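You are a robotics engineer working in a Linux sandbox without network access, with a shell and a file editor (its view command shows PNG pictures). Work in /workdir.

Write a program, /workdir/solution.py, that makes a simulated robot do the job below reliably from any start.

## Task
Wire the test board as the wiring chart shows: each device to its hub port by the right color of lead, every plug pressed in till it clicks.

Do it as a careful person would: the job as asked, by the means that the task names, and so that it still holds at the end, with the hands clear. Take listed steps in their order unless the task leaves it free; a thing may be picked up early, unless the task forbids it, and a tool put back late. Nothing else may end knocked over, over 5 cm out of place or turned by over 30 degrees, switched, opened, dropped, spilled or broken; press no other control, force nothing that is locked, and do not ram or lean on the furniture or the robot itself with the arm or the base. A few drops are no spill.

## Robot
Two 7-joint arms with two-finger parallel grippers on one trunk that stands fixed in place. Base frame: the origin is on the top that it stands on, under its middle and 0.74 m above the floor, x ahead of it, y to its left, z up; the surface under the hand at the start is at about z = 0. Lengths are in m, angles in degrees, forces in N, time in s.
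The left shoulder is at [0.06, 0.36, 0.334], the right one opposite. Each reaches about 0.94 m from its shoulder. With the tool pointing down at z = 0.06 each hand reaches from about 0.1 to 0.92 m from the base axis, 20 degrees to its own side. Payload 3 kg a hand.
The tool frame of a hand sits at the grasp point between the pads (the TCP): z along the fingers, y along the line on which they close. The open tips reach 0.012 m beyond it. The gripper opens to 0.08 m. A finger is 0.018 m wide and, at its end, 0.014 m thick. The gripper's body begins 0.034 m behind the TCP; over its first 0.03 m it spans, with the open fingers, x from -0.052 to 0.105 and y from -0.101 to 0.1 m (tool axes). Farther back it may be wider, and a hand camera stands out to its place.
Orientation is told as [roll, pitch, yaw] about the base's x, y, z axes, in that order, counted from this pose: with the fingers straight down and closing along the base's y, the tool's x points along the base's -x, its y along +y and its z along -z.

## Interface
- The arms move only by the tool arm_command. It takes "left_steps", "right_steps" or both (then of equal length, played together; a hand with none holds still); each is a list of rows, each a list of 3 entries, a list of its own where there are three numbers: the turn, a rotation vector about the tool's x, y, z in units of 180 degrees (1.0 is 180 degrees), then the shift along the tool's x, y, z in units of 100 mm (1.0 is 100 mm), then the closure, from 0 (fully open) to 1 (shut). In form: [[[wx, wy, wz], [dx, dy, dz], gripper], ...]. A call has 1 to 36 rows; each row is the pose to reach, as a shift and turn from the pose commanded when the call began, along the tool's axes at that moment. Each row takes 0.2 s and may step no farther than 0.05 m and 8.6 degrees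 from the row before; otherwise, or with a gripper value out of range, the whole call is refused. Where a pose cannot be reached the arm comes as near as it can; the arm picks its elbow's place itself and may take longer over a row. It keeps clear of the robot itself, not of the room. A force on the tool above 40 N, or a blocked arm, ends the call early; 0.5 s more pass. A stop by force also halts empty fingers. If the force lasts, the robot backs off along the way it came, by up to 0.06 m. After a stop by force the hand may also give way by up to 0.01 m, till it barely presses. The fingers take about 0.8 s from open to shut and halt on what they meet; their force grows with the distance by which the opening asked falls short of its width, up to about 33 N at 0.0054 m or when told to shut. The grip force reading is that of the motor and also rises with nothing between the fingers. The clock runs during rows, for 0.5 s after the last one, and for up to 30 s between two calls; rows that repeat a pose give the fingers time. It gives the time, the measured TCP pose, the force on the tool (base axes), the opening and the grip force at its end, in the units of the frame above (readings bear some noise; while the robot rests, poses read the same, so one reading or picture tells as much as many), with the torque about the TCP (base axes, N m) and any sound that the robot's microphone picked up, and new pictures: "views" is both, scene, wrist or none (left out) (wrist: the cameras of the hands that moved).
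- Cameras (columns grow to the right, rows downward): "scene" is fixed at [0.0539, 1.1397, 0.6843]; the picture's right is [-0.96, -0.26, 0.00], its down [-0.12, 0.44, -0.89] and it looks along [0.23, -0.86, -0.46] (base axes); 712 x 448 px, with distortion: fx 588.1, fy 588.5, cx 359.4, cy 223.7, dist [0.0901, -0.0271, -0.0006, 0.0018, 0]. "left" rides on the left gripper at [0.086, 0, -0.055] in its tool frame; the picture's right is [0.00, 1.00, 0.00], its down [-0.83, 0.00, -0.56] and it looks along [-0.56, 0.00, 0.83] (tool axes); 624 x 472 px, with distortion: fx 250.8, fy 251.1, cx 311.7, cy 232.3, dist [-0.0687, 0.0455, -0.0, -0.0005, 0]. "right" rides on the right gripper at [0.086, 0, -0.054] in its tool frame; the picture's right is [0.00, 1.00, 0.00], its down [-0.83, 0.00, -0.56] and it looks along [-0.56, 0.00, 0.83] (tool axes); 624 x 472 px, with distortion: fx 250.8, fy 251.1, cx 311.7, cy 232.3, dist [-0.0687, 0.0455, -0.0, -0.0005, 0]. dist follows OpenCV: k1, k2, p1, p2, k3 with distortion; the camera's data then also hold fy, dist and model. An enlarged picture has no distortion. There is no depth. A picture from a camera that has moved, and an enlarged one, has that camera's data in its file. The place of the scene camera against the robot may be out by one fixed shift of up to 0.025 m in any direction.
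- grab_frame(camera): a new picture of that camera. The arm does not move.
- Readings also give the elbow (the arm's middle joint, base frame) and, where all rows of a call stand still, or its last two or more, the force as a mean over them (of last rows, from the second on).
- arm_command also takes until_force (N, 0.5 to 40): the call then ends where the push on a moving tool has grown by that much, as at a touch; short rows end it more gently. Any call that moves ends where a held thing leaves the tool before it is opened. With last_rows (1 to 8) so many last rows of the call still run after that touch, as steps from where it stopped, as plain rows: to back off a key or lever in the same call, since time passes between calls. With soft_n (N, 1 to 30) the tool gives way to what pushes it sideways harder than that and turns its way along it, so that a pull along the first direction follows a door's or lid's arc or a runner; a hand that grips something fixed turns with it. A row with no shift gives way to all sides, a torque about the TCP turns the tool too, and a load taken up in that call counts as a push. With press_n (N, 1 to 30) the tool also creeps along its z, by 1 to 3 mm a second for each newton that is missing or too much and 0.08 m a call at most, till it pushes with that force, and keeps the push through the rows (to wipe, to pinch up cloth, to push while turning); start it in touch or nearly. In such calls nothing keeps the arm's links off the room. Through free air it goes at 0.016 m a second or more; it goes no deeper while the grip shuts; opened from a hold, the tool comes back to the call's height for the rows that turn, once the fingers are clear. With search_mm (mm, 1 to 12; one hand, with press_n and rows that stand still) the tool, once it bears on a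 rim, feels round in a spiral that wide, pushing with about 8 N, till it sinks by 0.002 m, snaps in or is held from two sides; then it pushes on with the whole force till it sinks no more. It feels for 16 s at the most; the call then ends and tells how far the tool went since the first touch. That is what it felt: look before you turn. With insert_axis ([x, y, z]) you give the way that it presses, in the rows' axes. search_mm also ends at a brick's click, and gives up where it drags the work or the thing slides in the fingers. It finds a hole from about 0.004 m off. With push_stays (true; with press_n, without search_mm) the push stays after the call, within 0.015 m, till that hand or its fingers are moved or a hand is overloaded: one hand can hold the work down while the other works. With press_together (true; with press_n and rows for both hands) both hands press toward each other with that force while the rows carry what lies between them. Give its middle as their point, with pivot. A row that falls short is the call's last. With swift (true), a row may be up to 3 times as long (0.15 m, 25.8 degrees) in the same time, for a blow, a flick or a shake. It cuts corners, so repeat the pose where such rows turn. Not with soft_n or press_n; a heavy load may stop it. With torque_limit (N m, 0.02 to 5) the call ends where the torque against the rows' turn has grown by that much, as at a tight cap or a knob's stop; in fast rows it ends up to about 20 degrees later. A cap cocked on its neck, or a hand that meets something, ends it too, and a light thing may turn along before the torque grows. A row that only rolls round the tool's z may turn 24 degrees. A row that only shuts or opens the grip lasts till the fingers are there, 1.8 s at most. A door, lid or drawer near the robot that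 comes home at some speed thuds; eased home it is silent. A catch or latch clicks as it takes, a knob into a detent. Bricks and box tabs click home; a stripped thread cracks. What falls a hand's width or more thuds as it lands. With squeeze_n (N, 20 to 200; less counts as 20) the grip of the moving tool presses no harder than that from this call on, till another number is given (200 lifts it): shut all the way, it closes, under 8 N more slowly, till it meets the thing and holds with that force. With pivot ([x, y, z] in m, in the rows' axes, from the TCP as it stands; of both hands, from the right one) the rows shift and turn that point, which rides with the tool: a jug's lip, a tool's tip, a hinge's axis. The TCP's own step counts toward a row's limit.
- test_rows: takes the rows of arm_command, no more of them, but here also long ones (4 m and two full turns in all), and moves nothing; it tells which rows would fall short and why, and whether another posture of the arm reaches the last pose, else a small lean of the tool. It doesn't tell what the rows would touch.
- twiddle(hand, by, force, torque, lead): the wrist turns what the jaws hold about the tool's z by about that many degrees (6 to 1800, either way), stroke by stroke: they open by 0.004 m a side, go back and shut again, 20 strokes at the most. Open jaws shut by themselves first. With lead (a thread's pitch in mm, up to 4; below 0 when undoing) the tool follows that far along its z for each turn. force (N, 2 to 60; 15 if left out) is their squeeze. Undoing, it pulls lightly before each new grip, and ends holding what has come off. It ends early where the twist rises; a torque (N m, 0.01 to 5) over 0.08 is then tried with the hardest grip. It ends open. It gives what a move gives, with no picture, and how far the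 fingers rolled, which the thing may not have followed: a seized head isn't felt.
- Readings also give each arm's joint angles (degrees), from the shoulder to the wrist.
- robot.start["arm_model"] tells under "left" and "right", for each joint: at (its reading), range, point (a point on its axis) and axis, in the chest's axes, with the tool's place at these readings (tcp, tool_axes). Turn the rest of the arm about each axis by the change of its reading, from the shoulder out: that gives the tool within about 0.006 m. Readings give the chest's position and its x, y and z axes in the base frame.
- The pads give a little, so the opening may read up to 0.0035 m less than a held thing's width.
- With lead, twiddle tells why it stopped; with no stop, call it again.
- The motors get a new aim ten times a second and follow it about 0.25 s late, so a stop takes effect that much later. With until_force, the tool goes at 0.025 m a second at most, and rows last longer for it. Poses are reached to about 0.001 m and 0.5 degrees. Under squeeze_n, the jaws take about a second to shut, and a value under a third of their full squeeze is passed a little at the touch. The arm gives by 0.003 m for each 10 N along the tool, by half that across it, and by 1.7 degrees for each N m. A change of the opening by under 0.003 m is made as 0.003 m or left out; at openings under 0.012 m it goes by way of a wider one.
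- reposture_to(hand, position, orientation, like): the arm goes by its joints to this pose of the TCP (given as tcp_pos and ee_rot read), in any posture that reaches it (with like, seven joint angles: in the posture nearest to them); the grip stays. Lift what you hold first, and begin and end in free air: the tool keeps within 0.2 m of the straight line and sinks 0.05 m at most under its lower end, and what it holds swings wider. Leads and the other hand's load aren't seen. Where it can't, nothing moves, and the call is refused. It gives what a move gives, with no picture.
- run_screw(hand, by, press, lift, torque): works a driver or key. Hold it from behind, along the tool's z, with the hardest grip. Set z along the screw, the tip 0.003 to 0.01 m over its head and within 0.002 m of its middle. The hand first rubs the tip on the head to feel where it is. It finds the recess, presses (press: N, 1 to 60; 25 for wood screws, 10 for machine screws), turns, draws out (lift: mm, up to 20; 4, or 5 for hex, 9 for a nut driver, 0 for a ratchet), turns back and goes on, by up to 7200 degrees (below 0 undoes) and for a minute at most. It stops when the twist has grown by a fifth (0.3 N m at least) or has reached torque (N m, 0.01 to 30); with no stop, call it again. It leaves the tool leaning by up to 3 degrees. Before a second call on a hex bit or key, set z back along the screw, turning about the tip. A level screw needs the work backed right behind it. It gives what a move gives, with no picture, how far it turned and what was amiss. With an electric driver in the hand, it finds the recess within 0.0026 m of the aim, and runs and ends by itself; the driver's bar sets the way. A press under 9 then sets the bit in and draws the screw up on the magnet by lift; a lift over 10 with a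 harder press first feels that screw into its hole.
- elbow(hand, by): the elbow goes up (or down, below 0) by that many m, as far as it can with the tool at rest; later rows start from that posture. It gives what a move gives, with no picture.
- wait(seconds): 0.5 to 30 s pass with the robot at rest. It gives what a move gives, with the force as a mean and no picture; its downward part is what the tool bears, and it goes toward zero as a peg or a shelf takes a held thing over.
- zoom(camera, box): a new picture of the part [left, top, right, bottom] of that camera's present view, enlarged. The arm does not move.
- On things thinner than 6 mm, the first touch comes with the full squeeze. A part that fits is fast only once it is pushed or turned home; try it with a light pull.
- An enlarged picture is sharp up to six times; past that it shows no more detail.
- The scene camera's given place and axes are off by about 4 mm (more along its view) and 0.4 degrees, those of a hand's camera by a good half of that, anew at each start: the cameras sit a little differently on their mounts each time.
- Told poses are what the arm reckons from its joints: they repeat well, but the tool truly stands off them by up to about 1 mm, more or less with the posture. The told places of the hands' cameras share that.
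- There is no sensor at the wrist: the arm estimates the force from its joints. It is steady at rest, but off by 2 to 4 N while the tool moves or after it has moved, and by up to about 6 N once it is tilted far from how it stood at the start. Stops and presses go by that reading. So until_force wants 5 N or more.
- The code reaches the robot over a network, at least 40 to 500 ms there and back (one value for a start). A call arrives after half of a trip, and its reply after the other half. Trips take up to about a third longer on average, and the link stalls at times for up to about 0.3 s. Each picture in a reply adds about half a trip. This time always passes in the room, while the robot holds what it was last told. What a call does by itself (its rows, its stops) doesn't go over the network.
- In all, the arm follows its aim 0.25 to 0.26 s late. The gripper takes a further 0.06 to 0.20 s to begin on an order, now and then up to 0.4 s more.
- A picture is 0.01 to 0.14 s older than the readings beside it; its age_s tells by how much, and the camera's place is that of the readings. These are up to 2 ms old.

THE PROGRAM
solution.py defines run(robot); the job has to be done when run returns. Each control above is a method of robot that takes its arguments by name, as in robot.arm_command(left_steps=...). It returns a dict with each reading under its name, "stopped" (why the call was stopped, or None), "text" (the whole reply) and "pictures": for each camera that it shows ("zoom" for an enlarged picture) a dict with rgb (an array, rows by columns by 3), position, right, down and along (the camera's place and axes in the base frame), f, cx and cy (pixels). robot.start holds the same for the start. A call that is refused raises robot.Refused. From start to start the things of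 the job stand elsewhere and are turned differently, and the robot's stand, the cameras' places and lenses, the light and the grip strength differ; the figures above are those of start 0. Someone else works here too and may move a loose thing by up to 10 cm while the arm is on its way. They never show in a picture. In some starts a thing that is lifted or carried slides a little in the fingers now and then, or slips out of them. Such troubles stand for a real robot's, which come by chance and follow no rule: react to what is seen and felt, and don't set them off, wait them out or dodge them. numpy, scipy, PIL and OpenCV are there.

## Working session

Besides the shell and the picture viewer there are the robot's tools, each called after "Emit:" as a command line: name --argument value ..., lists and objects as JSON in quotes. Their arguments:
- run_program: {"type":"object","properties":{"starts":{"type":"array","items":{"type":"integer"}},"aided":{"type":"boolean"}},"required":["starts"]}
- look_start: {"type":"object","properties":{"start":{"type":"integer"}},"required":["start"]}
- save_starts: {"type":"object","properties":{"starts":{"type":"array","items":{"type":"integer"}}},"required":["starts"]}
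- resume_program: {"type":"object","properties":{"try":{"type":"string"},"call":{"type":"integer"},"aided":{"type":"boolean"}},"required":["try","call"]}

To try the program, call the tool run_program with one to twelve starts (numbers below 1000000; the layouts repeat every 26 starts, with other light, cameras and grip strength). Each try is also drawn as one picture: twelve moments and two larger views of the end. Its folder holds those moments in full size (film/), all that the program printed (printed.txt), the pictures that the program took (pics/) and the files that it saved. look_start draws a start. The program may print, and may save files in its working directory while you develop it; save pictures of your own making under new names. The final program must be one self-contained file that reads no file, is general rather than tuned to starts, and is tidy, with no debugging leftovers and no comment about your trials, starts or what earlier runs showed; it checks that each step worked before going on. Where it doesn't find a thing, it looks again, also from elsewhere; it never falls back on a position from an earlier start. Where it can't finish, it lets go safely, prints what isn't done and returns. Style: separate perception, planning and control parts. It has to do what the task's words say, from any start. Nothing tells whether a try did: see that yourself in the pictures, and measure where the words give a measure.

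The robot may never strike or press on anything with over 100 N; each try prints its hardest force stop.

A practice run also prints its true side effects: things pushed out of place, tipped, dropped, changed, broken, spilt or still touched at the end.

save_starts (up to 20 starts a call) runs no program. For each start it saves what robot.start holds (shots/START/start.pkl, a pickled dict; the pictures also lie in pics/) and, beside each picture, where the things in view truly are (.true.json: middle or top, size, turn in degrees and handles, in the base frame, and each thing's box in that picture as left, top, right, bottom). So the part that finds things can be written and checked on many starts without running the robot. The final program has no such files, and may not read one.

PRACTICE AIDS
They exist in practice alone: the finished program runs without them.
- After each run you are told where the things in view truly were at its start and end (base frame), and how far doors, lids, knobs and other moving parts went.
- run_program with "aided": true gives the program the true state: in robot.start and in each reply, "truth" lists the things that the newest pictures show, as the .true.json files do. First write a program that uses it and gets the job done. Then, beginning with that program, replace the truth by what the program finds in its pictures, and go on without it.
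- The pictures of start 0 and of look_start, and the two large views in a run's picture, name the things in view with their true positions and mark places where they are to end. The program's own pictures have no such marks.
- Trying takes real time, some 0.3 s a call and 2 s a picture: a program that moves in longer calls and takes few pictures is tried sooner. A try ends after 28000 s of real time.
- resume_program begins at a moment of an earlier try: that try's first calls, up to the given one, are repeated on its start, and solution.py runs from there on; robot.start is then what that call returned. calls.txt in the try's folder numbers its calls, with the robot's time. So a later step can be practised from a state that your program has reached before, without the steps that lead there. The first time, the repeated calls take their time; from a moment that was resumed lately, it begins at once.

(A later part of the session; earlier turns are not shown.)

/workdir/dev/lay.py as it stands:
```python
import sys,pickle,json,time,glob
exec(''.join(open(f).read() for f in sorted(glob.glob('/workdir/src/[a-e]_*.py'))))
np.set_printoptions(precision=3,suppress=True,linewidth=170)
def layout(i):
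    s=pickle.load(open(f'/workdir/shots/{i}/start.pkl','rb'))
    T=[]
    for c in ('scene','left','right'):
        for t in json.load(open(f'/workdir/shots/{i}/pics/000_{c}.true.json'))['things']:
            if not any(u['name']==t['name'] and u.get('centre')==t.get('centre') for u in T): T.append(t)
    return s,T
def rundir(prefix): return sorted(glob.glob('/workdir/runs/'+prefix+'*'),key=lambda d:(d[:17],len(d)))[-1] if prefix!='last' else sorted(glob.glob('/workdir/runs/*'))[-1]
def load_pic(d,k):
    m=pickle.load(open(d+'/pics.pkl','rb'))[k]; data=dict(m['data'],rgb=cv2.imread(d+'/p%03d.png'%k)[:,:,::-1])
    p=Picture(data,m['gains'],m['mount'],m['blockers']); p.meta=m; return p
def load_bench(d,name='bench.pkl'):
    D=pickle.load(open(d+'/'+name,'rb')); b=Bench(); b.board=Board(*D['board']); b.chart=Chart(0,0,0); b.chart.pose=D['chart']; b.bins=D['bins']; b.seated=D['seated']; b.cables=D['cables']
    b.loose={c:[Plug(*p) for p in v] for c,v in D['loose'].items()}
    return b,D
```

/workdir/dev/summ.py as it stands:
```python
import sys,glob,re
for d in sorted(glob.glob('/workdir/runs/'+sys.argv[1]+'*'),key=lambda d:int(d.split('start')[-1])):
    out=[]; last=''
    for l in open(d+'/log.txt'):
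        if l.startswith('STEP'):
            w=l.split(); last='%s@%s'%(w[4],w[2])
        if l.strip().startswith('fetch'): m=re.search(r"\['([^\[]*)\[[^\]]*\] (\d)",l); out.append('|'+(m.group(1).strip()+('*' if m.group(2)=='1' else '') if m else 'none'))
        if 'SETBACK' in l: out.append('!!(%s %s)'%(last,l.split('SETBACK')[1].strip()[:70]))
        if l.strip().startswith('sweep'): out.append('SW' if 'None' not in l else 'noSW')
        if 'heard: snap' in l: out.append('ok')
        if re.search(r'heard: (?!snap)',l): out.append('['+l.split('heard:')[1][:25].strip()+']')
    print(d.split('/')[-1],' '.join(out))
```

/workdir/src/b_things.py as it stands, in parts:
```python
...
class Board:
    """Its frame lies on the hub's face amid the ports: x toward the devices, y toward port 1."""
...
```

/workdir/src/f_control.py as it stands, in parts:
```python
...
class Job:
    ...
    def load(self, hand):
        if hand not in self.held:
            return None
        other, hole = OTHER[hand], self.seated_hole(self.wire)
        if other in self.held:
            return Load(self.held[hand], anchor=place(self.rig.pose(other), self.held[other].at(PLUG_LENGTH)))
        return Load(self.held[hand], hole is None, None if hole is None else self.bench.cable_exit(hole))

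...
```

```bash
cd /workdir; cat /tmp/ko.py; python3 /tmp/ko.py 2>&1 | tail -40; python3 dev/summ.py 028 | cut -c1-900
```

```text
exec(open('/workdir/dev/lay.py').read())
import re
b,D=load_bench('runs/028_start0'); P=Planner(D['start'],b)
stops=[];oks=[]
for d in glob.glob('runs/028_*'):
    for l in open(d+'/log.txt'):
        m=re.match(r'\d+ t\d+ (arm|rep) ([lr]) (\[[^\]]*\]) (\[[^\]]*\]).*gap ([\d.]+)',l)
        if not m: continue
        h='left' if m[2]=='l' else 'right'; q=np.array(eval(m[4]),float)
        if 'would meet' in l:
            if 'row 1 (row 1' in l: stops.append((h,q,np.array(eval(m[3])),float(m[5]),'body' if 'body' in l else 'arm',d[-7:]))
        else: oks.append((h,q,np.array(eval(m[3])),float(m[5]),m[1]))
def feat(h,q,p):
    a=P.arms[h]; o=P.arms[OTHER[h]]; B=a.balls(q)[0]; T=a.tool(q); B[:,:3]+=p-T[:3,3]
    rel=B[:,:3]-o.base; 
    r=np.linalg.norm(rel[:,:2],axis=1)-B[:,3]; k=np.argmin(r)
    return r[k],k,rel[k]*[1,1 if h=='right' else -1,1],gap_between(B[None],o.foot)[0]
print(P.arms['left'].base)
seen=set()
for h,q,p,g,w,d in stops:
    key=tuple((p*100).round())
    if key in seen: continue
    seen.add(key); r,k,rel,gp=feat(h,q,p); print(d,h[0],w,p.round(3),'r %.3f'%r,'ball',k,rel,'gap %.3f'%gp)
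print('ok')
F=sorted([(feat(h,q,p),h,p,t) for h,q,p,g,t in oks],key=lambda x:x[0][3])
seen=set()
for (r,k,rel,gp),h,p,t in F[:80]:
    key=tuple((p*40).round())
    if key in seen: continue
    seen.add(key); print(t,h[0],p.round(3),'r %.3f'%r,'ball',k,rel,'gap %.3f'%gp)
print(Arm.FROM_WRIST,len(Arm.SHAPE)-len(Arm.HAND))
start10 r body [0.19  0.238 0.117] r 0.092 ball 28 [ 0.055 -0.108  0.176] gap 0.031
start10 r body [0.149 0.247 0.073] r 0.102 ball 28 [ 0.011 -0.13   0.128] gap 0.037
start10 r arm [0.185 0.225 0.186] r 0.100 ball 28 [ 0.05  -0.119  0.246] gap 0.039
start10 r body [0.149 0.247 0.077] r 0.099 ball 28 [ 0.011 -0.127  0.133] gap 0.036
_start2 r body [0.234 0.258 0.054] r 0.105 ball 28 [ 0.097 -0.092  0.112] gap 0.037
_start2 r body [0.197 0.26  0.116] r 0.097 ball 28 [ 0.061 -0.11   0.175] gap 0.036
_start4 r body [0.233 0.304 0.12 ] r 0.093 ball 28 [ 0.096 -0.076  0.175] gap 0.032
_start4 r body [0.236 0.305 0.118] r 0.096 ball 28 [ 0.099 -0.077  0.174] gap 0.035
ok
arm l [ 0.236 -0.303  0.165] r 0.080 ball 28 [ 0.096 -0.052  0.22 ] gap 0.019
arm l [ 0.238 -0.305  0.163] r 0.080 ball 28 [ 0.098 -0.047  0.218] gap 0.019
arm r [0.213 0.234 0.155] r 0.093 ball 29 [ 0.093 -0.08   0.234] gap 0.031
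arm l [ 0.16  -0.2    0.018] r 0.101 ball 33 [ 0.099 -0.068  0.084] gap 0.032
arm r [0.214 0.234 0.134] r 0.093 ball 29 [ 0.094 -0.079  0.212] gap 0.032
rep r [0.206 0.257 0.133] r 0.091 ball 28 [ 0.07  -0.098  0.192] gap 0.033
rep r [0.19  0.235 0.133] r 0.092 ball 28 [ 0.054 -0.108  0.192] gap 0.034
arm r [0.107 0.159 0.015] r 0.104 ball 28 [ 0.047 -0.124  0.074] gap 0.034
arm r [0.206 0.253 0.158] r 0.095 ball 28 [ 0.069 -0.104  0.216] gap 0.034
rep l [ 0.222 -0.251  0.133] r 0.094 ball 28 [ 0.089 -0.084  0.192] gap 0.034
arm r [0.232 0.301 0.127] r 0.094 ball 28 [ 0.096 -0.078  0.183] gap 0.035
arm l [ 0.221 -0.246  0.155] r 0.096 ball 28 [ 0.089 -0.088  0.213] gap 0.035
arm r [0.187 0.23  0.157] r 0.096 ball 28 [ 0.052 -0.114  0.217] gap 0.035
arm l [ 0.254 -0.277  0.015] r 0.105 ball 29 [ 0.12  -0.061  0.092] gap 0.035
arm l [ 0.218 -0.251  0.014] r 0.106 ball 28 [ 0.082 -0.108  0.073] gap 0.036
arm r [0.111 0.159 0.059] r 0.105 ball 28 [ 0.051 -0.124  0.119] gap 0.038
arm l [ 0.218 -0.25   0.059] r 0.105 ball 29 [ 0.082 -0.106  0.138] gap 0.038
arm r [0.226 0.277 0.133] r 0.097 ball 28 [ 0.089 -0.088  0.193] gap 0.039
arm r [0.234 0.257 0.059] r 0.106 ball 28 [ 0.098 -0.093  0.118] gap 0.039
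arm l [ 0.251 -0.27   0.059] r 0.106 ball 28 [ 0.119 -0.064  0.118] gap 0.039
arm r [0.225 0.273 0.156] r 0.101 ball 28 [ 0.088 -0.095  0.214] gap 0.040
arm r [0.187 0.226 0.184] r 0.101 ball 28 [ 0.051 -0.12   0.243] gap 0.040
rep r [0.114 0.161 0.134] r 0.102 ball 28 [ 0.04  -0.124  0.194] gap 0.041
rep r [0.203 0.207 0.142] r 0.104 ball 29 [ 0.086 -0.102  0.22 ] gap 0.043
rep l [ 0.242 -0.259  0.133] r 0.104 ball 28 [ 0.111 -0.072  0.191] gap 0.043
rep l [ 0.16  -0.197  0.098] r 0.105 ball 33 [ 0.101 -0.072  0.165] gap 0.044
arm r [0.113 0.159 0.084] r 0.106 ball 28 [ 0.053 -0.124  0.143] gap 0.044
arm l [ 0.27  -0.334  0.034] r 0.115 ball 28 [ 0.136 -0.047  0.093] gap 0.045
arm l [ 0.249 -0.265  0.084] r 0.106 ball 28 [ 0.117 -0.068  0.143] gap 0.045
arm l [ 0.219 -0.25   0.084] r 0.107 ball 28 [ 0.084 -0.107  0.144] gap 0.045
12 18
028_start0 |0.9 green right !!(None@42 the right hand fell short of its aim: None) |0.9 green right ok ok |1.2 purple right ok ok |2.6 blue left ok ok |5.2 yellow left ok !!(yellow@437 the yellow plug has slid in the left hand) |5.3 red left SW SW ok ok |none !!(red@593 no plug can be picked up) |none !!(red@594 no plug can be picked up) |none !!(red@595 no plug can be picked up) |none !!(red@595 no plug can be picked up) |none !!(red@595 no plug can be picked up) |none !!(red@595 no plug can be picked up) |none !!(red@595 no plug can be picked up)
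028_start1 |2.0 green right !!(None@42 the right hand fell short of its aim: None) |2.6 blue left ok ok |3.0 purple right ok ok |4.9 yellow left ok ok |6.2 green right !!(yellow@375 the right hand fell short of its aim: None) |7.5 red left ok ok |10.1 green right !!(red@500 the right hand fell short of its aim: None) |14.1 green right !!(green@508 the right hand fell short of its aim: None) |18.2 green right !!(green@526 the right hand fell short of its aim: None) |22.0 green right* !!(green@544 the right hand fell short of its aim: None) |22.2 green right !!(green@563 the right hand fell short of its aim: None) |25.6 green right* !!(green@582 the right hand fell short of its aim: None) |26.2 green right !!(green@601 the right hand fell short of its aim: None)
028_start2 |1.4 green right !!(None@42 the right hand fell short of its aim: None) |2.6 blue left ok ok |3.6 purple right ok ok |3.9 green right !!(purple@284 the right hand fell short of its aim: None) |4.9 yellow left ok SW ok |4.7 red left ok ok |28.6 green right* !!(red@526 the right hand missed the green plug) |26.9 green right* !!(green@550 the right hand fell short of its aim: stopped in row 6 (right hand): t) |29.7 green right* !!(green@596 the green lead cannot be passed on) !!(green@598 the green lead cannot be passed on) !!(green@599 the green lead cannot be passed on) |5.7 green right ok ok
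028_start3 |4.2 purple right ok ok |4.6 green right ok ok |5.8 blue right ok ok |7.2 red right ok ok |11.1 yellow left !!(red@477 the left hand fell short of its aim: None) |15.2 yellow left !!(yellow@486 the left hand fell short of its aim: None) |19.4 yellow left !!(yellow@504 the left arm did not get through: None) |23.4 yellow left !!(yellow@518 the left arm did not get through: None) |27.3 yellow left !!(yellow@532 the left arm did not get through: None) |31.1 yellow left !!(yellow@546 the left hand fell short of its aim: None) |33.9 yellow right* !!(yellow@564 the yellow plug is not where the right hand can pick it up)
028_start4 |2.7 blue left ok ok |3.3 green right !!(blue@143 the right hand fell short of its aim: None) |3.5 yellow left ok ok |4.9 purple right ok ok |6.9 green right !!(purple@380 the right hand fell short of its aim: None) |8.8 red right ok ok |11.0 green right !!(red@525 the right hand fell short of its aim: None) |15.3 green right !!(green@535 the right hand fell short of its aim: None) |19.3 green right !!(green@554 the right hand fell short of its aim: None) |23.3 green right !!(green@573 the right hand fell short of its aim: None) |27.3 green right !!(green@592 the right hand fell short of its aim: None) |31.3 green right !!(green@611 the right hand fell short of its aim: None) |35.2 green right !!(green@630 the right hand fell short of its aim: None)
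028_start5 |1.6 green right !!(None@42 the right hand fell short of its aim: None) |2.6 blue left ok ok |4.9 yellow left ok SW !!(yellow@247 the yellow plug does not click in) !!(yellow@300 the yellow plug does not click in) |-12.5 yellow right !!(yellow@341 the yellow plug is not where the right hand can pick it up) |-8.6 yellow right !!(yellow@356 the yellow plug is not where the right hand can pick it up) |-3.7 yellow right !!(yellow@370 the yellow plug is not where the right hand can pick it up) |0.2 yellow right !!(yellow@387 the yellow plug is not where the right hand can pick it up) |5.6 green right !!(yellow@403 the right hand fell short of its aim: None) |3.6 yellow right !!(green@421 the yellow plug is not where the right hand can pick it up) |5.2 yellow left* !!(yellow@436 the yellow plug is not where the left hand can pick it up)
028_start6 |0.6 green right ok ok |1.2 purple right ok ok |2.6 blue left ok ok |5.4 yellow left ok SW ok |8.2 red left ok ok
028_start7 |1.0 green right !!(None@42 the right hand fell short of its aim: None) |1.0 green right ok ok |2.6 blue left ok ok |2.9 purple right ok ok |5.0 yellow left !!(yellow@397 the left hand cannot catch the hanging yellow plug) !!(yellow@440 the left hand cannot catch the hanging yellow plug) ok !!(yellow@578 the yellow plug has slid in the left hand) |-2.7 yellow left* !!(yellow@597 the yellow plug could not be made out well enough) |-1.7 yellow right* |-14.6 yellow right ok |6.9 red left ok ok
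028_start8 |0.6 green right ok ok |2.6 blue left ok ok |3.6 purple right ok ok |4.8 yellow left ok SW ok |8.1 red left ok ok
028_start9 |2.2 green right !!(None@42 the right hand fell short of its aim: None) |2.6 blue left ok ok |3.1 purple right ok ok |5.2 yellow left !!(purple@264 the left hand fell short of its aim: None) |5.9 green right !!(yellow@273 the right hand fell short of its aim: None) |6.2 green right !!(green@292 the right hand fell short of its aim: None) |9.2 yellow left !!(green@312 the left hand fell short of its aim: None) |10.0 red left ok ok |10.0 green right !!(red@435 the right hand fell short of its aim: None) |10.4 green right !!(green@444 the right hand fell short of its aim: None) |11.3 yellow left !!(green@463 the left hand fell short of its aim: None) |14.0 green right !!(yellow@481 the right hand fell short of its aim: None) |14.4 green right !!(green@501 the right hand fell short of its aim: None) |15.3 yellow left !!(green@521 the left hand fell short of its aim: None) |17.9 ye
028_start10 |1.4 green right !!(None@42 the right hand fell short of its aim: None) |3.0 blue left ok ok |3.0 purple right ok ok |5.2 yellow left ok ok |5.3 green right !!(yellow@355 the right hand fell short of its aim: None) |5.5 green right !!(green@364 the right hand fell short of its aim: None) |8.8 red right* !!(red@419 the red lead cannot be passed on) !!(red@421 the red lead cannot be passed on) !!(red@422 the red lead cannot be passed on) |8.8 red right* !!(red@455 the red lead cannot be passed on) !!(red@456 the red lead cannot be passed on) !!(red@456 the red lead cannot be passed on) |9.5 green right !!(red@463 the right hand fell short of its aim: None) |9.7 green right !!(green@482 the right hand fell short of its aim: None) !!(green@501 the right arm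 did not get through: None) |12.2 red right* ok ok |13.7 green right !!(red@644 the right hand fell short of its aim: None) |
028_start11 |1.8 green right ok ok |1.3 purple right ok ok |5.8 red right ok ok |6.7 blue left ok ok |10.3 yellow left !!(yellow@464 the hanging yellow plug is not to be seen) !!(yellow@494 the hanging yellow plug is not to be seen) !!(yellow@521 the hanging yellow plug is not to be seen) !!(yellow@548 the left hand fell short of its aim: stopped in row 9 (left hand): the) |2.6 yellow right ok ok
```

```bash
cd /workdir; ls -t /tmp/*.py | head -20; python3 - <<'E'
exec(open('/workdir/dev/lay.py').read())
s,T=layout(3)
for t in T: print(str(t)[:260])
E
```

```text
/tmp/a.py
/tmp/ko.py
/tmp/ring.py
/tmp/t7.py
/tmp/t6.py
/tmp/t5.py
/tmp/t4.py
/tmp/t3.py
/tmp/t2.py
/tmp/t1.py
/tmp/c.py
/tmp/t.py
{'name': 'red lead', 'centre': [0.478, 0.196, 0.005], 'corners': [[0.459, 0.251, 0.009], [0.45, 0.128, 0.008], [0.5, 0.119, 0.008], [0.496, 0.251, 0.004]], 'top_z': 0.009, 'box': [211, 150, 266, 179]}
{'name': 'red plug', 'centre': [0.446, 0.104, 0.008], 'size': [0.015, 0.015, 0.053], 'yaw': -11.0, 'tilt': 90, 'foot_top_z': [0.0, 0.015], 'box': [265, 166, 288, 172]}
{'name': 'red plug', 'centre': [0.495, 0.095, 0.008], 'size': [0.015, 0.015, 0.053], 'yaw': 169.0, 'tilt': 90, 'foot_top_z': [0.0, 0.015], 'box': [266, 148, 288, 154]}
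{'name': 'yellow lead', 'centre': [0.274, -0.477, 0.004], 'corners': [[0.224, -0.419, 0.008], [0.274, -0.532, 0.002], [0.31, -0.522, 0.002], [0.271, -0.401, 0.008]], 'top_z': 0.008, 'box': [495, 170, 548, 212]}
{'name': 'yellow plug', 'centre': [0.215, -0.397, 0.008], 'size': [0.015, 0.015, 0.053], 'yaw': 22.0, 'tilt': 90, 'foot_top_z': [0.0, 0.015], 'box': [490, 210, 509, 224]}
{'name': 'yellow plug', 'centre': [0.262, -0.378, 0.008], 'size': [0.015, 0.015, 0.053], 'yaw': -159.0, 'tilt': 90, 'foot_top_z': [0.0, 0.015], 'box': [477, 193, 496, 207]}
{'name': 'blue lead', 'centre': [0.463, -0.451, 0.004], 'corners': [[0.405, -0.401, 0.008], [0.471, -0.508, 0.002], [0.506, -0.489, 0.002], [0.448, -0.375, 0.008]], 'top_z': 0.008, 'box': [465, 104, 513, 145]}
{'name': 'blue plug', 'centre': [0.392, -0.38, 0.008], 'size': [0.015, 0.015, 0.053], 'yaw': -151.0, 'tilt': 90, 'foot_top_z': [0.0, 0.015], 'box': [463, 144, 480, 159]}
{'name': 'blue plug', 'centre': [0.436, -0.354, 0.008], 'size': [0.015, 0.015, 0.053], 'yaw': 31.0, 'tilt': 90, 'foot_top_z': [0.0, 0.015], 'box': [449, 131, 466, 146]}
{'name': 'green lead', 'centre': [0.149, 0.145, 0.004], 'corners': [[0.121, 0.193, 0.002], [0.134, 0.07, 0.008], [0.184, 0.077, 0.008], [0.16, 0.197, 0.002]], 'top_z': 0.008, 'box': [252, 269, 311, 309]}
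{'name': 'green plug', 'centre': [0.138, 0.046, 0.008], 'size': [0.015, 0.015, 0.053], 'yaw': -172.0, 'tilt': 90, 'foot_top_z': [0.0, 0.015], 'box': [311, 280, 333, 292]}
{'name': 'green plug', 'centre': [0.187, 0.053, 0.008], 'size': [0.015, 0.015, 0.053], 'yaw': 8.0, 'tilt': 90, 'foot_top_z': [0.0, 0.015], 'box': [304, 261, 327, 271]}
{'name': 'purple lead', 'centre': [0.433, 0.283, 0.004], 'corners': [[0.417, 0.344, 0.002], [0.409, 0.211, 0.008], [0.459, 0.211, 0.008], [0.451, 0.339, 0.002]], 'top_z': 0.008, 'box': [177, 172, 234, 202]}
{'name': 'purple plug', 'centre': [0.409, 0.186, 0.008], 'size': [0.015, 0.015, 0.053], 'yaw': 1.0, 'tilt': 90, 'foot_top_z': [0.0, 0.015], 'box': [234, 185, 257, 194]}
{'name': 'purple plug', 'centre': [0.46, 0.187, 0.008], 'size': [0.015, 0.015, 0.053], 'yaw': -179.0, 'tilt': 90, 'foot_top_z': [0.0, 0.015], 'box': [231, 167, 253, 175]}
{'name': 'wiring chart', 'centre': [0.591, -0.218, 0.133], 'size': [0.42, 0.193, 0.265], 'yaw': -84.0, 'tilt': 0, 'foot_top_z': [0.0, 0.265], 'box': [292, -3, 483, 150]}
```

```bash
cd /workdir; grep -l "layout(" /tmp/*.py; cat /tmp/t3.py | head -40; python3 - <<'E'
exec(open('/workdir/dev/lay.py').read())
for i in (0,3):
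    s,T=layout(i)
    print(set(t['name'] for t in T))
    print(json.load(open(f'/workdir/shots/{i}/pics/000_scene.true.json')).keys())
E
```

```text
/tmp/t3.py
/tmp/t6.py
exec(open('/workdir/dev/lay.py').read())
def grasp_report(b,P):
    out=[]
    for c in LEAD_HUES:
        best=[]
        for pl in b.loose[c]:
            for h in HANDS:
                g=P.grasps(h,c,pl)
                if g: best.append((round(float(g[0].cost),1),h[0]))
        out.append('%s %s'%(c[0],' '.join('%s%.1f'%(h,v) for v,h in sorted(best)[:3]) or 'NONE'))
    return ' | '.join(out)
for i in range(12):
    b,D=load_bench(f'/workdir/runs/012_start{i}'); P=Planner(D['start'],b); t=time.time()
    print(i,b.board.pose[:2,3],grasp_report(b,P),'%.1fs'%(time.time()-t))
for i in range(12,26):
    s,T=layout(i); b,D=load_bench('/workdir/runs/012_start0'); b.cables={c:np.zeros((0,3)) for c in LEAD_HUES}
    ch=[t for t in T if 'chart' in t['name']]
    if ch: b.chart=Chart(*ch[0]['centre'][:2],(ch[0]['yaw']+180)%180-90)
    for c in LEAD_HUES:
        b.loose[c]=[]
        for t in T:
            if t['name']==c+' plug':
                a=heading(t['yaw']+90); a=a*(-np.sign(a[1]) if c in('red','green','purple') else np.sign(a[1]))
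                b.loose[c].append(Plug(np.array(t['centre'])*[1,1,0]+0.0075*UP+0.0265*a,a))
    ys=[p.tip[1] for c in ('red','green','purple') for p in b.loose[c]]; ys2=[p.tip[1] for c in ('yellow','blue') for p in b.loose[c]]
    y=0.0 if min(ys)>0.15 else -0.1
    b.board=Board([0.26,y,0.034],0); P=Planner(s,b)
    print(i,y,grasp_report(b,P))
{'blue plug', 'wiring chart', 'purple lead', 'red lead', 'green plug', 'yellow lead', 'blue lead', 'yellow plug', 'green lead', 'purple plug', 'red plug'}
dict_keys(['time_s', 'things'])
{'blue plug', 'wiring chart', 'purple lead', 'red lead', 'green plug', 'yellow lead', 'blue lead', 'yellow plug', 'green lead', 'purple plug', 'red plug'}
dict_keys(['time_s', 'things'])
```

```bash
cd /workdir; grep -n -A22 "held right blue" runs/028_start6/log.txt | sed -n 1,75p | cut -c1-230
```

```text
306:    held right blue m0.89 tip [-1.1 -0.  35.9] axis [-0.067 -0.     0.998] err [-1.5  1.   1. ] tilt 49/46.2
307-STEP call 286 t528 blue {'right': (array([-1.1, -0. , 35.9]), array([-0.07, -0.  ,  1.  ]))} {5: 'green', 9: 'green', 4: 'purple', 10: 'purple'}
308-287 t531 arm l [0.2976, -0.0123, 0.5397] [56, -42, 0, 142, 9, 40, -14] F [-2.6, 1.1, -0.6] gap 0.0737   
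309-288 t534 rep l [0.3418, 0.4191, 0.5614] [-14, -53, 0, 132, 2, 90, -32] F [1.9, 2.1, 0.5] gap 0.0737   
310-289 t536 rep l [0.2729, 0.5879, 0.5697] [-45, -40, -1, 120, -1, 100, -44] F [1.3, -0.7, 0.1] gap 0.0737   
311-290 t539 rep r [0.3059, 0.1603, 0.4612] [63, 5, 2, 92, 0, 86, 5] F [0.2, -1.2, 0.3] gap 0.0142   
312-291 t542 rep l [0.337, 0.3643, 0.3084] [-23, -12, -2, 143, 31, 106, -126] F [-2.9, 1.7, -1.4] gap 0.0737   
313-292 t543 rep l [0.3655, 0.2633, 0.1897] [-13, 20, -1, 139, 48, 105, -165] F [0.0, 1.2, -2.8] gap 0.0737   
314-293 t544 arm l [0.3479, 0.2325, 0.1896] [-11, 18, 1, 144, 52, 102, -165] F [-2.3, 2.7, -1.6] gap 0.0737   
315-    pic 68 right call 296
316-    pic 69 left call 296
317-    hanging blue m0.80 tip [ 15.8 -14.    9.2] axis [ 0.986 -0.074  0.148] err [-0.4  0.4 -1. ] tilt 4/9.5
318-    pic 70 right call 298
319-    pic 71 left call 298
320-    hanging blue m0.78 tip [15.5 -6.3  5.6] axis [ 0.991 -0.055  0.125] err [-0.7  0.3 -0.6] tilt 3/7.8
321-    pic 72 right call 300
322-    pic 73 left call 300
323-    hanging blue m0.80 tip [ 15.1 -10.2   7.8] axis [ 0.984 -0.074  0.165] err [-1.2  0.1 -0.3] tilt 3/10.4
324-301 t567 arm l [0.3156, 0.1959, 0.185] [-8, 15, 4, 150, 56, 98, -167] F [-1.0, 2.4, -1.7] gap 0.0737   
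325-302 t569 arm l [0.3156, 0.1959, 0.185] [-8, 15, 4, 150, 56, 98, -167] F [-1.1, 2.4, -1.6] gap 0.0137   
326-    pic 74 left call 304
327-    held left blue m0.78 tip [10.5 -0.4  2.1] axis [ 0.999 -0.007  0.035] err [-1.2 -1.  -1. ] tilt 3/2.0
328-305 t575 rep r [0.276, 0.108, 0.3936] [62, -6, 3, 115, 1, 74, 5] F [1.1, 0.7, -0.9] gap 0.0139   
--
334:    held right blue m0.94 tip [ 0.1  0.9 35.8] axis [-0.023 -0.004  1.   ] err [-1.4 -0.4  0.9] tilt 3/2.5
335-    cable 0 None
336-312 t582 arm r [0.2617, 0.0809, 0.0746] [63, 19, 2, 139, 0, 24, 5] F [2.1, 1.8, -1.8] gap 0.0139   
337-313 t584 arm r [0.2612, 0.0808, 0.0697] [63, 19, 2, 139, 0, 23, 6] F [1.1, 1.7, -0.7] gap 0.0142 {'until_force': 6} stopped in row 4 (right hand): the force on the tool changed stopped in row 4 (right hand): the force on the t
338-    touch 0.0102
339-314 t594 arm r [0.2592, 0.0809, 0.0635] [64, 20, 1, 138, -2, 23, 8] F [1.3, 0.9, -0.2] gap 0.0142 {'press_n': 15, 'search_mm': 5} stopped in row 3 (right hand): it sank and bears again, or i the right tool went since the first
340-    searched 0.004 [-0.0023  0.0004  0.004 ]
341-315 t595 arm r [0.2599, 0.0815, 0.0592] [64, 21, 1, 138, -2, 22, 9] F [1.7, -2.9, 15.0] gap 0.0142   heard: snap
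342-    pressed -0.0003 [1.7, -2.9, 15.0] snap
343-316 t597 arm r [0.2599, 0.0814, 0.0597] [64, 21, 1, 138, -2, 22, 9] F [0.2, 1.0, 1.2] gap 0.024   
344-317 t599 arm r [0.2596, 0.0843, 0.1538] [64, 8, 2, 139, -2, 36, 8] F [0.7, 1.8, -0.8] gap 0.024   
345-STEP call 317 t599 blue {'left': (array([10.5, -0.4,  2.1]), array([ 1.  , -0.01,  0.03]))} {5: 'green', 9: 'green', 4: 'purple', 10: 'purple', 0: 'blue'}
346-318 t600 arm r [0.2596, 0.0844, 0.1538] [64, 8, 2, 139, -2, 36, 8] F [0.7, 1.8, -0.8] gap 0.036   
347-319 t603 rep r [0.346, -0.2518, 0.3617] [20, -46, 1, 154, 0, 72, -8] F [-0.1, 1.7, -0.3] gap 0.036   
348-320 t605 rep r [0.2799, -0.5671, 0.5566] [-42, -42, 0, 124, 0, 99, -43] F [1.4, 0.0, -0.9] gap 0.036   
349-321 t606 rep r [0.2727, -0.5881, 0.5695] [-44, -40, -1, 120, -1, 100, -44] F [0.8, 0.8, -0.8] gap 0.036   
350-322 t609 rep l [0.3592, 0.0947, 0.2441] [21, -5, 2, 143, 47, 75, -90] F [-2.0, 1.4, -1.9] gap 0.0137   
351-323 t610 rep l [0.3655, 0.0797, 0.2523] [22, -7, 4, 142, 46, 71, -81] F [-0.5, 0.5, -1.3] gap 0.0137   
352-324 t613 rep r [0.3369, -0.2762, 0.4223] [-9, -49, -1, 152, 39, 89, 29] F [2.1, 2.1, 0.3] gap 0.036   
353-325 t615 rep r [0.3935, -0.0003, 0.2917] [27, -5, 3, 142, 78, 66, 89] F [4.0, -1.4, 0.9] gap 0.036   
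354-    pic 76 right call 327
355-    pic 77 left call 329
356-    held left blue m0.63 tip [11.6 -1.2  0.4] axis [ 0.999 -0.011  0.051] err [-1.5  1.2  0.7] tilt 64/64.1
--
364:    held right blue m0.84 tip [ 0.7 -0.6 36.8] axis [-0.038 -0.004  0.999] err [-1.1  1.5  1.1] tilt 64/62.4
365-STEP call 338 t633 blue {'right': (array([ 0.7, -0.6, 36.8]), array([-0.04, -0.  ,  1.  ]))} {5: 'green', 9: 'green', 4: 'purple', 10: 'purple', 0: 'blue'}
366-339 t636 rep l [0.3229, 0.4136, 0.4715] [-22, -47, -1, 138, 15, 99, -56] F [-0.9, 1.1, -0.6] gap 0.0358   
367-340 t638 rep l [0.2723, 0.5885, 0.5696] [-45, -40, -2, 120, 0, 100, -44] F [0.2, -0.2, 0.3] gap 0.0358   
368-341 t642 rep r [0.3466, 0.0262, 0.1783] [40, 5, 8, 138, 28, 44, -5] F [3.2, 1.0, -0.4] gap 0.0139   
369-342 t644 rep r [0.3287, 0.0023, 0.1201] [52, 7, 2, 146, -5, 27, -76] F [3.1, 1.9, 0.4] gap 0.0139   
370-343 t645 arm r [0.3289, 0.0013, 0.0933] [51, 12, 2, 147, -7, 22, -75] F [0.9, 0.9, 0.3] gap 0.0139   
371-    pic 80 right call 345
372:    held right blue m0.84 tip [ 1.9  0.5 36.1] axis [ 0.017 -0.001  1.   ] err [-0.1 -0.2 -0.2] tilt 2/3.1
373-    cable 0 None
374-346 t648 arm r [0.3318, 0.0014, 0.0749] [48, 15, 5, 146, -1, 19, -82] F [0.8, 0.1, 0.5] gap 0.0139   
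375-347 t650 arm r [0.3315, 0.0009, 0.0661] [48, 16, 5, 146, -1, 18, -82] F [1.4, 0.0, -0.1] gap 0.0139 {'until_force': 6} stopped in row 5 (right hand): the force on the tool changed stopped in row 5 (right hand): the force on th
376-    touch 0.0062
377-348 t652 arm r [0.3316, 0.0012, 0.0595] [48, 18, 4, 146, -1, 17, -81] F [-1.8, -3.4, 10.5] gap 0.0139   heard: snap
378-    pressed -0.0004 [-1.8, -3.4, 10.5] snap
379-349 t654 arm r [0.3314, 0.0011, 0.06] [48, 18, 5, 146, -2, 17, -81] F [0.7, -0.2, 1.3] gap 0.024   
380-350 t655 arm r [0.3326, -0.0, 0.1549] [46, 2, 7, 147, 1, 31, -83] F [0.6, 2.3, -1.3] gap 0.024   
381-STEP call 350 t655 blue {} {5: 'green', 9: 'green', 4: 'purple', 10: 'purple', 0: 'blue', 8: 'blue'}
382-    fetch ['5.4 yellow left [ 0.288 -0.329] 0', '5.5 yellow left [ 0.239 -0.323] 0', '10.2 red left [0.381 0.33 ] 0', '10.4 red right [0.381 0.33 ] 0']
383-351 t662 rep r [0.3737, -0.3498, 0.4014] [0, -45, 2, 148, 1, 77, -53] F [0.6, 1.4, -0.6] gap 0.024   
384-352 t664 rep r [0.2728, -0.5885, 0.57] [-44, -40, -1, 120, -1, 100, -44] F [1.2, 0.8, 0.1] gap 0.024   
385-353 t667 rep l [0.3494, 0.2793, 0.4192] [9, -44, 9, 144, -4, 86, -14] F [1.0, -0.2, -0.2] gap 0.0358   
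386-354 t669 rep l [0.3475, -0.057, 0.2559] [34, 1, 24, 128, -11, 56, -5] F [-1.0, 0.8, -0.3] gap 0.0358   
387-    refused [ 47.  46.  30.  87. -26.  54. -11.]
388-355 t673 arm l [0.2902, -0.3081, 0.1336] [41, 49, 38, 87, -34, 57, -8] F [-0.4, 0.4, -0.5] gap 0.0358   
389-    pic 81 left call 357
390-358 t676 arm l [0.2898, -0.3101, 0.058] [43, 56, 35, 85, -38, 51, -6] F [0.7, 1.5, 0.7] gap 0.0358   
```

```bash
cd /workdir; cat /tmp/ring.py; python3 /tmp/ring.py | head -70
```

```text
exec(open('/workdir/dev/lay.py').read())
import re
for d in sys.argv[1:]:
    b,D=load_bench(d); P=Planner(D['start'],b); L=open(d+'/log.txt').read().split('\n')
    for i,l in enumerate(L):
        if 'heard: snap' in l and ' arm ' in l:
            h='right' if ' arm r ' in l else 'left'
            j=max(k for k in range(i) if L[k].strip().startswith('pic ')); k=int(L[j].split()[1])
            tip=np.array([float(x) for x in re.findall(r'tip \[([^\]]*)\]',L[j+1])[0].split()])/1000
            after=next(x for x in L[i+1:] if ' arm ' in x); tcp=np.array(eval(re.findall(r'\[[^\]]*\]',after)[0]))
            p=load_pic(d,k); pose=p.meta['pose']; board=Board(*D['boards'][h])
            final=tcp+pose[:3,:3]@tip; hole=int(np.argmin(np.linalg.norm(board.holes-final,axis=1)))
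            rings=find_rings(p,board,0.006)
            offs={n:(p.on_level(px,board.holes[n][2])[0]-board.holes[n])[:2]*1000 for n,px in rings.items()}
            R=pose[:2,:2]
            t=min([t for t in p.meta['truth'] if t['name'].endswith(' plug')],key=lambda t:np.linalg.norm(t['centre']-pose[:3,3])) if p.meta['truth'] else None
            print(d[-10:],h,hole,'final-model',((final-board.holes[hole])[:2]*1000@R).round(1),'ring',(offs[hole]@R).round(1) if hole in offs else None,'all',(np.median(list(offs.values()),0)@R).round(1) if offs else None,len(offs),'tip',tip*1000, re.findall(r'err \[[^\]]*\]',L[j+1]), 'z %.4f'%final[2])
```

```bash
cd /workdir; cat > /tmp/ins.py <<'E'
exec(open('/workdir/dev/lay.py').read())
import re
rows=[]
for d in sorted(glob.glob('runs/%s_*'%sys.argv[1]),key=lambda d:int(d.split('start')[-1])):
    b,D=load_bench(d); L=open(d+'/log.txt').read().split('\n'); PP=pickle.load(open(d+'/pics.pkl','rb'))
    for i,l in enumerate(L):
        if 'heard: snap' in l and ' arm ' in l:
            h='right' if ' arm r ' in l else 'left'
            j=max(k for k in range(i) if L[k].strip().startswith('held '+h)); k=int(L[max(k for k in range(j) if L[k].strip().startswith('pic ') and h in L[k])].split()[1])
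            tip=np.array([float(x) for x in re.findall(r'tip \[([^\]]*)\]',L[j])[0].split()])
            ax=np.array([float(x) for x in re.findall(r'axis \[([^\]]*)\]',L[j])[0].split()])
            after=next(x for x in L[i+1:] if ' arm ' in x); tcp=np.array(eval(re.findall(r'\[[^\]]*\]',after)[0]))
            pose=PP[k]['pose']; board=Board(*D['boards'][h]); 
            hole=int(np.argmin(np.linalg.norm(board.holes-tcp,axis=1)))
            # the hole's axis in the tool's axes, at the TCP's level
            g=((board.holes[hole]-tcp)*[1,1,0]*1000)@pose[:3,:3]
            est=tip-ax*tip[2]/ax[2]
            touch=[float(x.split()[1]) for x in L[j:i+3] if x.strip().startswith('touch')]
            srch=[x for x in L[j:i] if x.strip().startswith('searched')]
            so=np.array([float(x) for x in re.findall(r'\[([^\]]*)\]',srch[-1])[0].split()])*1000@pose[:3,:3] if srch else np.full(3,np.nan)
            tl=re.findall(r'tilt (\S+)/(\S+)',L[j]); 
            rows.append((d[-7:],h[0],L[j].split()[2][0],L[j].split()[3],est[0],g[0],est[1],g[1],np.degrees(ax[0]),tl[0][0] if tl else '',touch[-1]*1000 if touch else np.nan,so[0],so[1],tip[2],(tcp[2]-0.0235)*1000))
for r in rows: print('%s %s %s %s x %5.1f/%5.1f y %4.1f/%4.1f ax %5.1f t%s touch %4.1f srch %4.1f %4.1f z %.1f/%.1f'%r)
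A=np.array([[r[4],r[5],r[6],r[7],r[8],r[13],r[14]] for r in rows])
print(A.mean(0),A.std(0),(A[:,0]-A[:,1]).std(),(A[:,2]-A[:,3]).std(),(A[:,5]-A[:,6]).std())
E
python3 /tmp/ins.py 028
```

```text
_start0 l g m0.94 x   0.6/ -0.9 y  0.9/-0.9 ax   0.4 t2 touch  9.8 srch  1.8  2.0 z 34.9/34.6
_start0 l g m0.91 x  -0.1/ -1.0 y  0.1/-0.4 ax   1.4 t1 touch  6.0 srch  nan  nan z 37.0/37.2
_start0 l p m0.96 x   1.3/  2.4 y  0.6/ 0.2 ax  -0.1 t3 touch 10.5 srch -0.1  0.3 z 35.0/35.5
_start0 l p m0.92 x   0.8/ -0.6 y  0.2/-0.5 ax   2.2 t3 touch  7.0 srch  nan  nan z 36.0/36.6
_start0 r b m0.94 x   1.6/  2.6 y  0.1/-1.0 ax  -2.1 t3 touch  8.4 srch  nan  nan z 35.4/36.5
_start0 r b m0.87 x   1.1/  0.6 y -0.3/ 0.0 ax  -1.5 t4 touch  5.5 srch  nan  nan z 36.9/36.6
_start0 r y m0.91 x  -0.1/  0.1 y -0.1/-0.5 ax   1.5 t2 touch  5.7 srch  nan  nan z 35.6/35.5
_start0 r r m0.95 x   0.1/  0.9 y -0.1/-0.6 ax   3.4 t8 touch  5.7 srch  nan  nan z 34.9/34.1
_start0 r r m0.95 x   0.3/ -0.4 y  0.1/ 0.6 ax   0.4 t2 touch  7.8 srch  nan  nan z 38.5/38.2
_start1 r b m0.95 x   0.3/ -0.3 y  0.9/-0.4 ax  -1.7 t3 touch  8.5 srch  1.6  1.2 z 34.7/34.9
_start1 r b m0.95 x  -1.4/ -0.9 y  0.0/ 1.3 ax   2.2 t1 touch  9.0 srch -0.9 -1.7 z 36.7/36.0
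_start1 l p m0.95 x   0.8/ -0.3 y  0.2/-1.0 ax   1.5 t3 touch 10.0 srch  2.2  2.1 z 36.6/36.6
_start1 l p m0.87 x  -3.8/ -4.8 y  0.2/-0.5 ax  -5.3 t8 touch  4.7 srch  nan  nan z 31.7/31.4
_start1 r y m0.90 x   0.3/  1.4 y  0.8/ 1.5 ax   0.7 t3 touch  8.7 srch  0.0 -0.7 z 35.3/35.7
_start1 r y m0.93 x  -0.5/ -2.0 y  0.0/-0.2 ax   2.3 t1 touch  6.1 srch  nan  nan z 37.6/37.7
_start1 r r m0.93 x   1.0/  0.7 y  1.0/ 1.9 ax  -1.4 t2 touch  8.2 srch  nan  nan z 35.2/37.0
_start1 r r m0.95 x   2.2/  3.1 y  0.8/-0.2 ax  -1.5 t6 touch  9.4 srch  2.5  1.2 z 37.4/34.3
_start2 r b m0.94 x   2.0/  3.1 y  0.7/ 0.1 ax   2.3 t3 touch 10.3 srch -0.2  0.4 z 35.8/36.0
_start2 r b m0.88 x   3.6/  3.1 y  0.6/ 0.8 ax  -2.3 t1 touch  6.7 srch  nan  nan z 36.4/36.1
_start2 l p m0.96 x   1.3/  1.7 y -0.1/-0.5 ax  -1.1 t2 touch 11.4 srch  0.5  0.3 z 34.3/35.6
_start2 l p m0.92 x   3.3/  1.4 y  1.3/ 0.7 ax -10.5 t1 touch  5.3 srch  nan  nan z 36.1/35.0
_start2 r y m0.88 x   1.6/  0.1 y  0.8/ 0.3 ax   2.3 t2 touch 11.1 srch  2.2  0.2 z 35.5/35.7
_start2 r y m0.78 x   1.0/ -6.6 y  0.2/ 1.2 ax   5.4 t1 touch 10.3 srch  4.5 -0.5 z 37.7/35.0
_start2 r r m0.93 x   1.0/  1.2 y  0.0/-0.4 ax   1.1 t1 touch 10.0 srch  0.4  0.2 z 36.2/35.7
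_start2 r r m0.94 x   2.8/  3.8 y  0.7/ 0.5 ax  -0.7 t4 touch 10.2 srch  0.2 -0.1 z 37.6/37.6
_start2 l g m0.94 x  -1.1/  3.9 y -0.2/ 0.2 ax -11.1 t4 touch 11.1 srch  0.1 -1.1 z 35.5/34.5
_start2 l g m0.90 x   0.4/ -0.8 y  1.2/ 1.0 ax   0.9 t4 touch  8.3 srch  nan  nan z 36.0/37.6
_start3 l p m0.94 x   0.3/  0.3 y  0.7/ 1.0 ax  -1.1 t1 touch 11.4 srch  1.3 -0.3 z 35.3/35.9
_start3 l p m0.86 x   0.4/ -3.1 y -0.3/-0.7 ax   0.8 t2 touch 10.3 srch  2.0  0.2 z 38.0/39.1
_start3 l g m0.95 x   1.4/  4.9 y  0.6/ 2.7 ax   0.4 t0 touch 10.0 srch -1.2 -2.1 z 35.5/34.5
_start3 l g m0.93 x  -0.5/ -1.5 y  0.1/-0.0 ax  -6.4 t7 touch  6.0 srch  nan  nan z 34.1/35.4
_start3 l b m0.95 x   0.2/  1.4 y  0.8/ 1.3 ax  -0.7 t2 touch  9.7 srch  0.3 -0.9 z 35.2/35.6
_start3 l b m0.86 x  -0.5/  0.9 y  0.6/ 2.2 ax   1.9 t2 touch 10.1 srch -0.9 -1.9 z 36.3/36.8
_start3 l r m0.94 x  -1.6/  2.1 y  0.7/ 1.0 ax   1.7 t2 touch  7.9 srch  nan  nan z 31.6/29.7
_start3 l r m0.93 x  -0.1/ -0.2 y  0.4/-0.0 ax   1.9 t1 touch  6.8 srch  nan  nan z 38.8/38.2
_start4 r b m0.94 x   0.9/ -0.1 y  0.7/-1.1 ax   0.1 t4 touch  9.0 srch  1.8  1.9 z 35.4/35.6
_start4 r b m0.88 x   0.5/  1.0 y -0.1/ 0.8 ax   2.6 t1 touch  9.5 srch  nan  nan z 36.4/35.8
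_start4 r y m0.90 x   0.8/  0.3 y  0.1/-0.6 ax  -0.5 t4 touch 10.9 srch  1.1  0.3 z 35.7/36.3
_start4 r y m0.91 x  -5.2/ -7.5 y  0.6/ 1.0 ax -11.6 t9 touch  8.4 srch  2.4  0.7 z 28.4/30.7
_start4 l p m0.95 x   0.4/ -0.4 y  0.8/ 1.0 ax   0.1 t1 touch  9.4 srch  nan  nan z 35.8/37.6
_start4 l p m0.78 x  -1.2/ -2.3 y -0.3/-1.0 ax   1.3 t1 touch  7.3 srch  nan  nan z 39.8/38.7
_start4 r r m0.94 x   0.3/ -1.2 y  0.2/-1.4 ax   1.5 t5 touch  9.0 srch  2.0  1.6 z 38.4/38.0
_start4 r r m0.87 x   1.9/ -2.7 y  0.5/ 0.0 ax  -1.8 t1 touch 10.8 srch  3.7  0.9 z 36.6/37.0
_start5 r b m0.93 x   1.1/  0.2 y  0.9/-0.5 ax  -0.2 t1 touch  8.2 srch  1.8  1.7 z 35.3/35.3
_start5 r b m0.82 x   1.3/  0.9 y  0.2/ 0.9 ax   0.5 t3 touch  6.8 srch  nan  nan z 35.8/36.6
_start5 r y m0.87 x   1.5/  0.3 y  0.7/ 1.9 ax   1.7 t5 touch 10.8 srch  1.7 -1.6 z 34.2/35.3
_start6 l g m0.94 x   1.0/ -0.5 y -0.6/-2.1 ax  -2.8 t1 touch 10.7 srch  2.2  1.6 z 34.4/35.0
_start6 l g m0.89 x   0.6/ -0.9 y  1.1/ 0.4 ax  -2.1 t3 touch  7.6 srch  nan  nan z 38.0/38.6
_start6 l p m0.95 x   1.2/  0.7 y -0.4/-0.4 ax  -3.7 t2 touch 11.2 srch  nan  nan z 33.7/35.0
_start6 l p m0.92 x   1.5/ -3.5 y  1.1/ 0.8 ax  -0.2 t2 touch 11.3 srch  4.3 -0.2 z 36.5/37.3
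_start6 r b m0.94 x   0.9/  0.9 y  1.0/-0.7 ax  -1.3 t3 touch 10.2 srch  1.1  2.2 z 35.8/36.2
_start6 r b m0.84 x   1.3/  1.0 y  0.5/ 0.7 ax   1.0 t2 touch  6.2 srch  nan  nan z 36.1/36.5
_start6 r y m0.90 x   2.2/  1.6 y  1.1/ 2.0 ax  -0.3 t2 touch  9.7 srch  nan  nan z 34.9/35.9
_start6 r y m0.92 x   1.2/ -0.7 y  0.2/ 0.7 ax   3.2 t1 touch 10.2 srch  1.3 -0.3 z 38.2/38.7
_start6 r r m0.94 x   1.2/  0.8 y  0.3/-0.4 ax   0.5 t2 touch 11.1 srch  1.1  0.6 z 35.7/36.7
_start6 r r m0.95 x   1.4/  2.1 y  0.9/ 0.5 ax  -1.9 t3 touch  6.4 srch  nan  nan z 38.9/38.5
_start7 l g m0.95 x   1.0/  2.4 y  0.7/ 1.1 ax   0.6 t1 touch  6.9 srch  nan  nan z 34.6/36.4
_start7 l g m0.90 x   0.8/ -0.3 y  0.2/-0.6 ax   2.1 t2 touch  5.9 srch  nan  nan z 37.0/36.8
_start7 r b m0.96 x   1.4/  0.9 y  0.1/-1.7 ax  -1.0 t4 touch  9.7 srch  1.5  2.2 z 35.6/35.4
_start7 r b m0.88 x   1.8/  1.0 y -0.1/ 0.0 ax  -1.4 t3 touch  9.0 srch  nan  nan z 36.6/36.7
_start7 l p m0.96 x   1.3/  2.0 y  0.8/ 1.0 ax  -1.5 t2 touch  6.9 srch  nan  nan z 35.1/36.0
_start7 l p m0.91 x   1.4/ -5.4 y -0.1/-0.8 ax   1.2 t2 touch 10.8 srch  3.8 -0.1 z 37.7/36.4
_start7 r y m0.91 x   1.5/  0.4 y  0.1/-1.2 ax   1.9 t4 touch 10.7 srch  1.8  1.7 z 38.3/38.2
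_start7 l y m0.92 x   0.7/ -0.5 y  0.1/-0.1 ax   2.9 t3 touch  6.9 srch  nan  nan z 34.7/35.1
_start7 r r m0.96 x   1.0/  0.7 y  0.1/-1.4 ax  -3.4 t3 touch  8.8 srch  1.3  1.7 z 35.6/35.7
_start7 r r m0.95 x   0.4/  0.2 y  0.8/ 1.1 ax  -1.1 t2 touch  7.2 srch  nan  nan z 37.8/38.3
_start8 l g m0.95 x   0.9/ -1.2 y -0.0/-1.4 ax   0.5 t2 touch  9.6 srch  2.8  1.9 z 36.7/36.2
_start8 l g m0.96 x   1.4/  1.0 y  0.8/-0.2 ax  -1.0 t2 touch  6.6 srch  nan  nan z 36.1/36.1
_start8 r b m0.96 x   0.6/ -0.4 y  0.6/-0.6 ax  -1.3 t2 touch 10.4 srch  2.2  1.7 z 35.3/35.6
_start8 r b m0.87 x   0.8/  0.5 y -0.1/ 0.2 ax   1.2 t1 touch  6.8 srch  nan  nan z 35.8/36.3
_start8 l p m0.95 x   1.4/  3.5 y  0.2/-0.2 ax  -2.2 t1 touch 10.3 srch -2.1 -0.4 z 34.6/34.6
_start8 l p m0.92 x  -3.1/ -3.6 y  0.9/ 0.2 ax -16.8 t1 touch  4.4 srch  nan  nan z 29.0/30.7
_start8 r y m0.90 x   2.0/  0.4 y  0.4/-0.2 ax  -0.5 t3 touch 11.0 srch  2.5  1.2 z 35.5/36.1
_start8 r y m0.93 x   1.8/ -1.3 y -0.5/ 0.3 ax  -0.9 t1 touch 10.9 srch  2.2 -0.5 z 35.3/35.9
_start8 r r m0.96 x   2.2/  1.4 y  0.5/ 0.4 ax  -0.2 t3 touch 11.5 srch  1.7  0.3 z 35.8/36.5
_start8 r r m0.92 x   1.9/  0.9 y -0.4/-0.2 ax   0.6 t2 touch  7.0 srch  nan  nan z 36.1/36.8
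_start9 r b m0.95 x   1.4/  1.8 y -0.1/-0.9 ax  -0.3 t3 touch 10.3 srch  0.2  0.6 z 36.5/36.9
_start9 r b m0.88 x   1.9/  1.3 y  0.2/-0.1 ax   0.6 t3 touch  6.1 srch  nan  nan z 36.5/36.4
_start9 l p m0.95 x   0.7/  1.0 y  0.4/ 0.7 ax  -2.8 t2 touch  6.9 srch  nan  nan z 34.0/35.9
_start9 l p m0.88 x  -0.0/ -3.7 y -0.3/-0.3 ax   2.0 t2 touch  9.5 srch  3.3 -0.3 z 37.5/37.3
_start9 r r m0.95 x   0.6/ -0.5 y -0.2/-0.5 ax  -0.0 t3 touch  9.1 srch  nan  nan z 36.2/36.3
_start9 r r m0.86 x   1.9/  1.1 y  0.7/ 1.0 ax   0.5 t3 touch  7.9 srch  nan  nan z 37.8/38.8
start10 r b m0.95 x   0.3/ -1.2 y  0.6/ 1.7 ax   0.7 t2 touch  9.4 srch  nan  nan z 35.6/36.0
start10 r b m0.88 x  -0.2/ -1.1 y  0.1/ 0.4 ax   1.1 t2 touch  5.4 srch  nan  nan z 36.3/36.2
start10 l p m0.95 x   1.2/  3.1 y -0.6/-1.3 ax   0.2 t3 touch 10.2 srch -1.6  1.0 z 35.0/36.0
start10 l p m0.86 x  -0.0/ -4.2 y  0.0/ 0.1 ax   3.2 t2 touch 11.0 srch  3.9 -0.1 z 36.3/37.0
start10 r y m0.90 x  -0.1/ -0.9 y  0.4/ 0.5 ax   1.0 t2 touch  9.9 srch  0.9 -0.1 z 35.1/35.3
start10 r y m0.77 x  -1.6/ -4.3 y -0.2/-0.5 ax   5.4 t1 touch  9.0 srch  2.5  0.5 z 40.1/39.3
start10 r r m0.95 x   0.9/  0.3 y  0.5/ 0.4 ax  -4.0 t1 touch 10.1 srch  0.9 -0.0 z 36.0/36.5
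start10 r r m0.92 x   1.1/  0.1 y -0.5/-0.2 ax  -0.2 t1 touch  6.5 srch  nan  nan z 36.6/37.6
start11 l g m0.96 x   1.5/  1.8 y -0.1/ 0.8 ax  -1.0 t1 touch  9.8 srch  nan  nan z 35.9/35.5
start11 l g m0.93 x   1.3/ -0.5 y -0.6/-1.2 ax   0.7 t2 touch  5.6 srch  nan  nan z 38.5/35.7
start11 l p m0.96 x   1.7/  3.1 y -0.1/-0.6 ax   0.3 t3 touch  6.8 srch  nan  nan z 35.5/35.7
start11 l p m0.93 x   2.1/  0.2 y -0.2/-0.9 ax  -3.3 t1 touch  5.6 srch  nan  nan z 38.5/37.4
start11 l r m0.95 x   1.2/  3.1 y  0.2/ 1.1 ax  -0.1 t3 touch  8.3 srch -1.2 -1.1 z 35.8/35.9
start11 l r m0.92 x   2.2/  1.5 y -0.9/-1.3 ax  -0.7 t1 touch  7.3 srch  nan  nan z 38.8/38.7
start11 r b m0.95 x   0.1/ -1.2 y -0.0/-0.7 ax  -1.4 t3 touch  9.5 srch  1.8  1.2 z 34.6/35.0
start11 r b m0.86 x  -0.2/  0.3 y -0.9/-0.7 ax   3.1 t0 touch  9.7 srch  nan  nan z 35.7/35.6
start11 l y m0.96 x   2.1/  3.2 y -0.1/-0.3 ax   1.1 t6 touch  7.9 srch  nan  nan z 36.4/36.4
start11 l y m0.90 x   0.1/ -4.1 y -0.9/-1.4 ax   3.4 t1 touch 10.4 srch  4.5  0.1 z 38.5/38.6
[ 0.761  0.089  0.264  0.05  -0.375 36.002 36.175] [1.266 2.213 0.5   0.929 3.211 1.795 1.625] 1.8342919648786082 0.7715106398151595 0.9164993180575752
```

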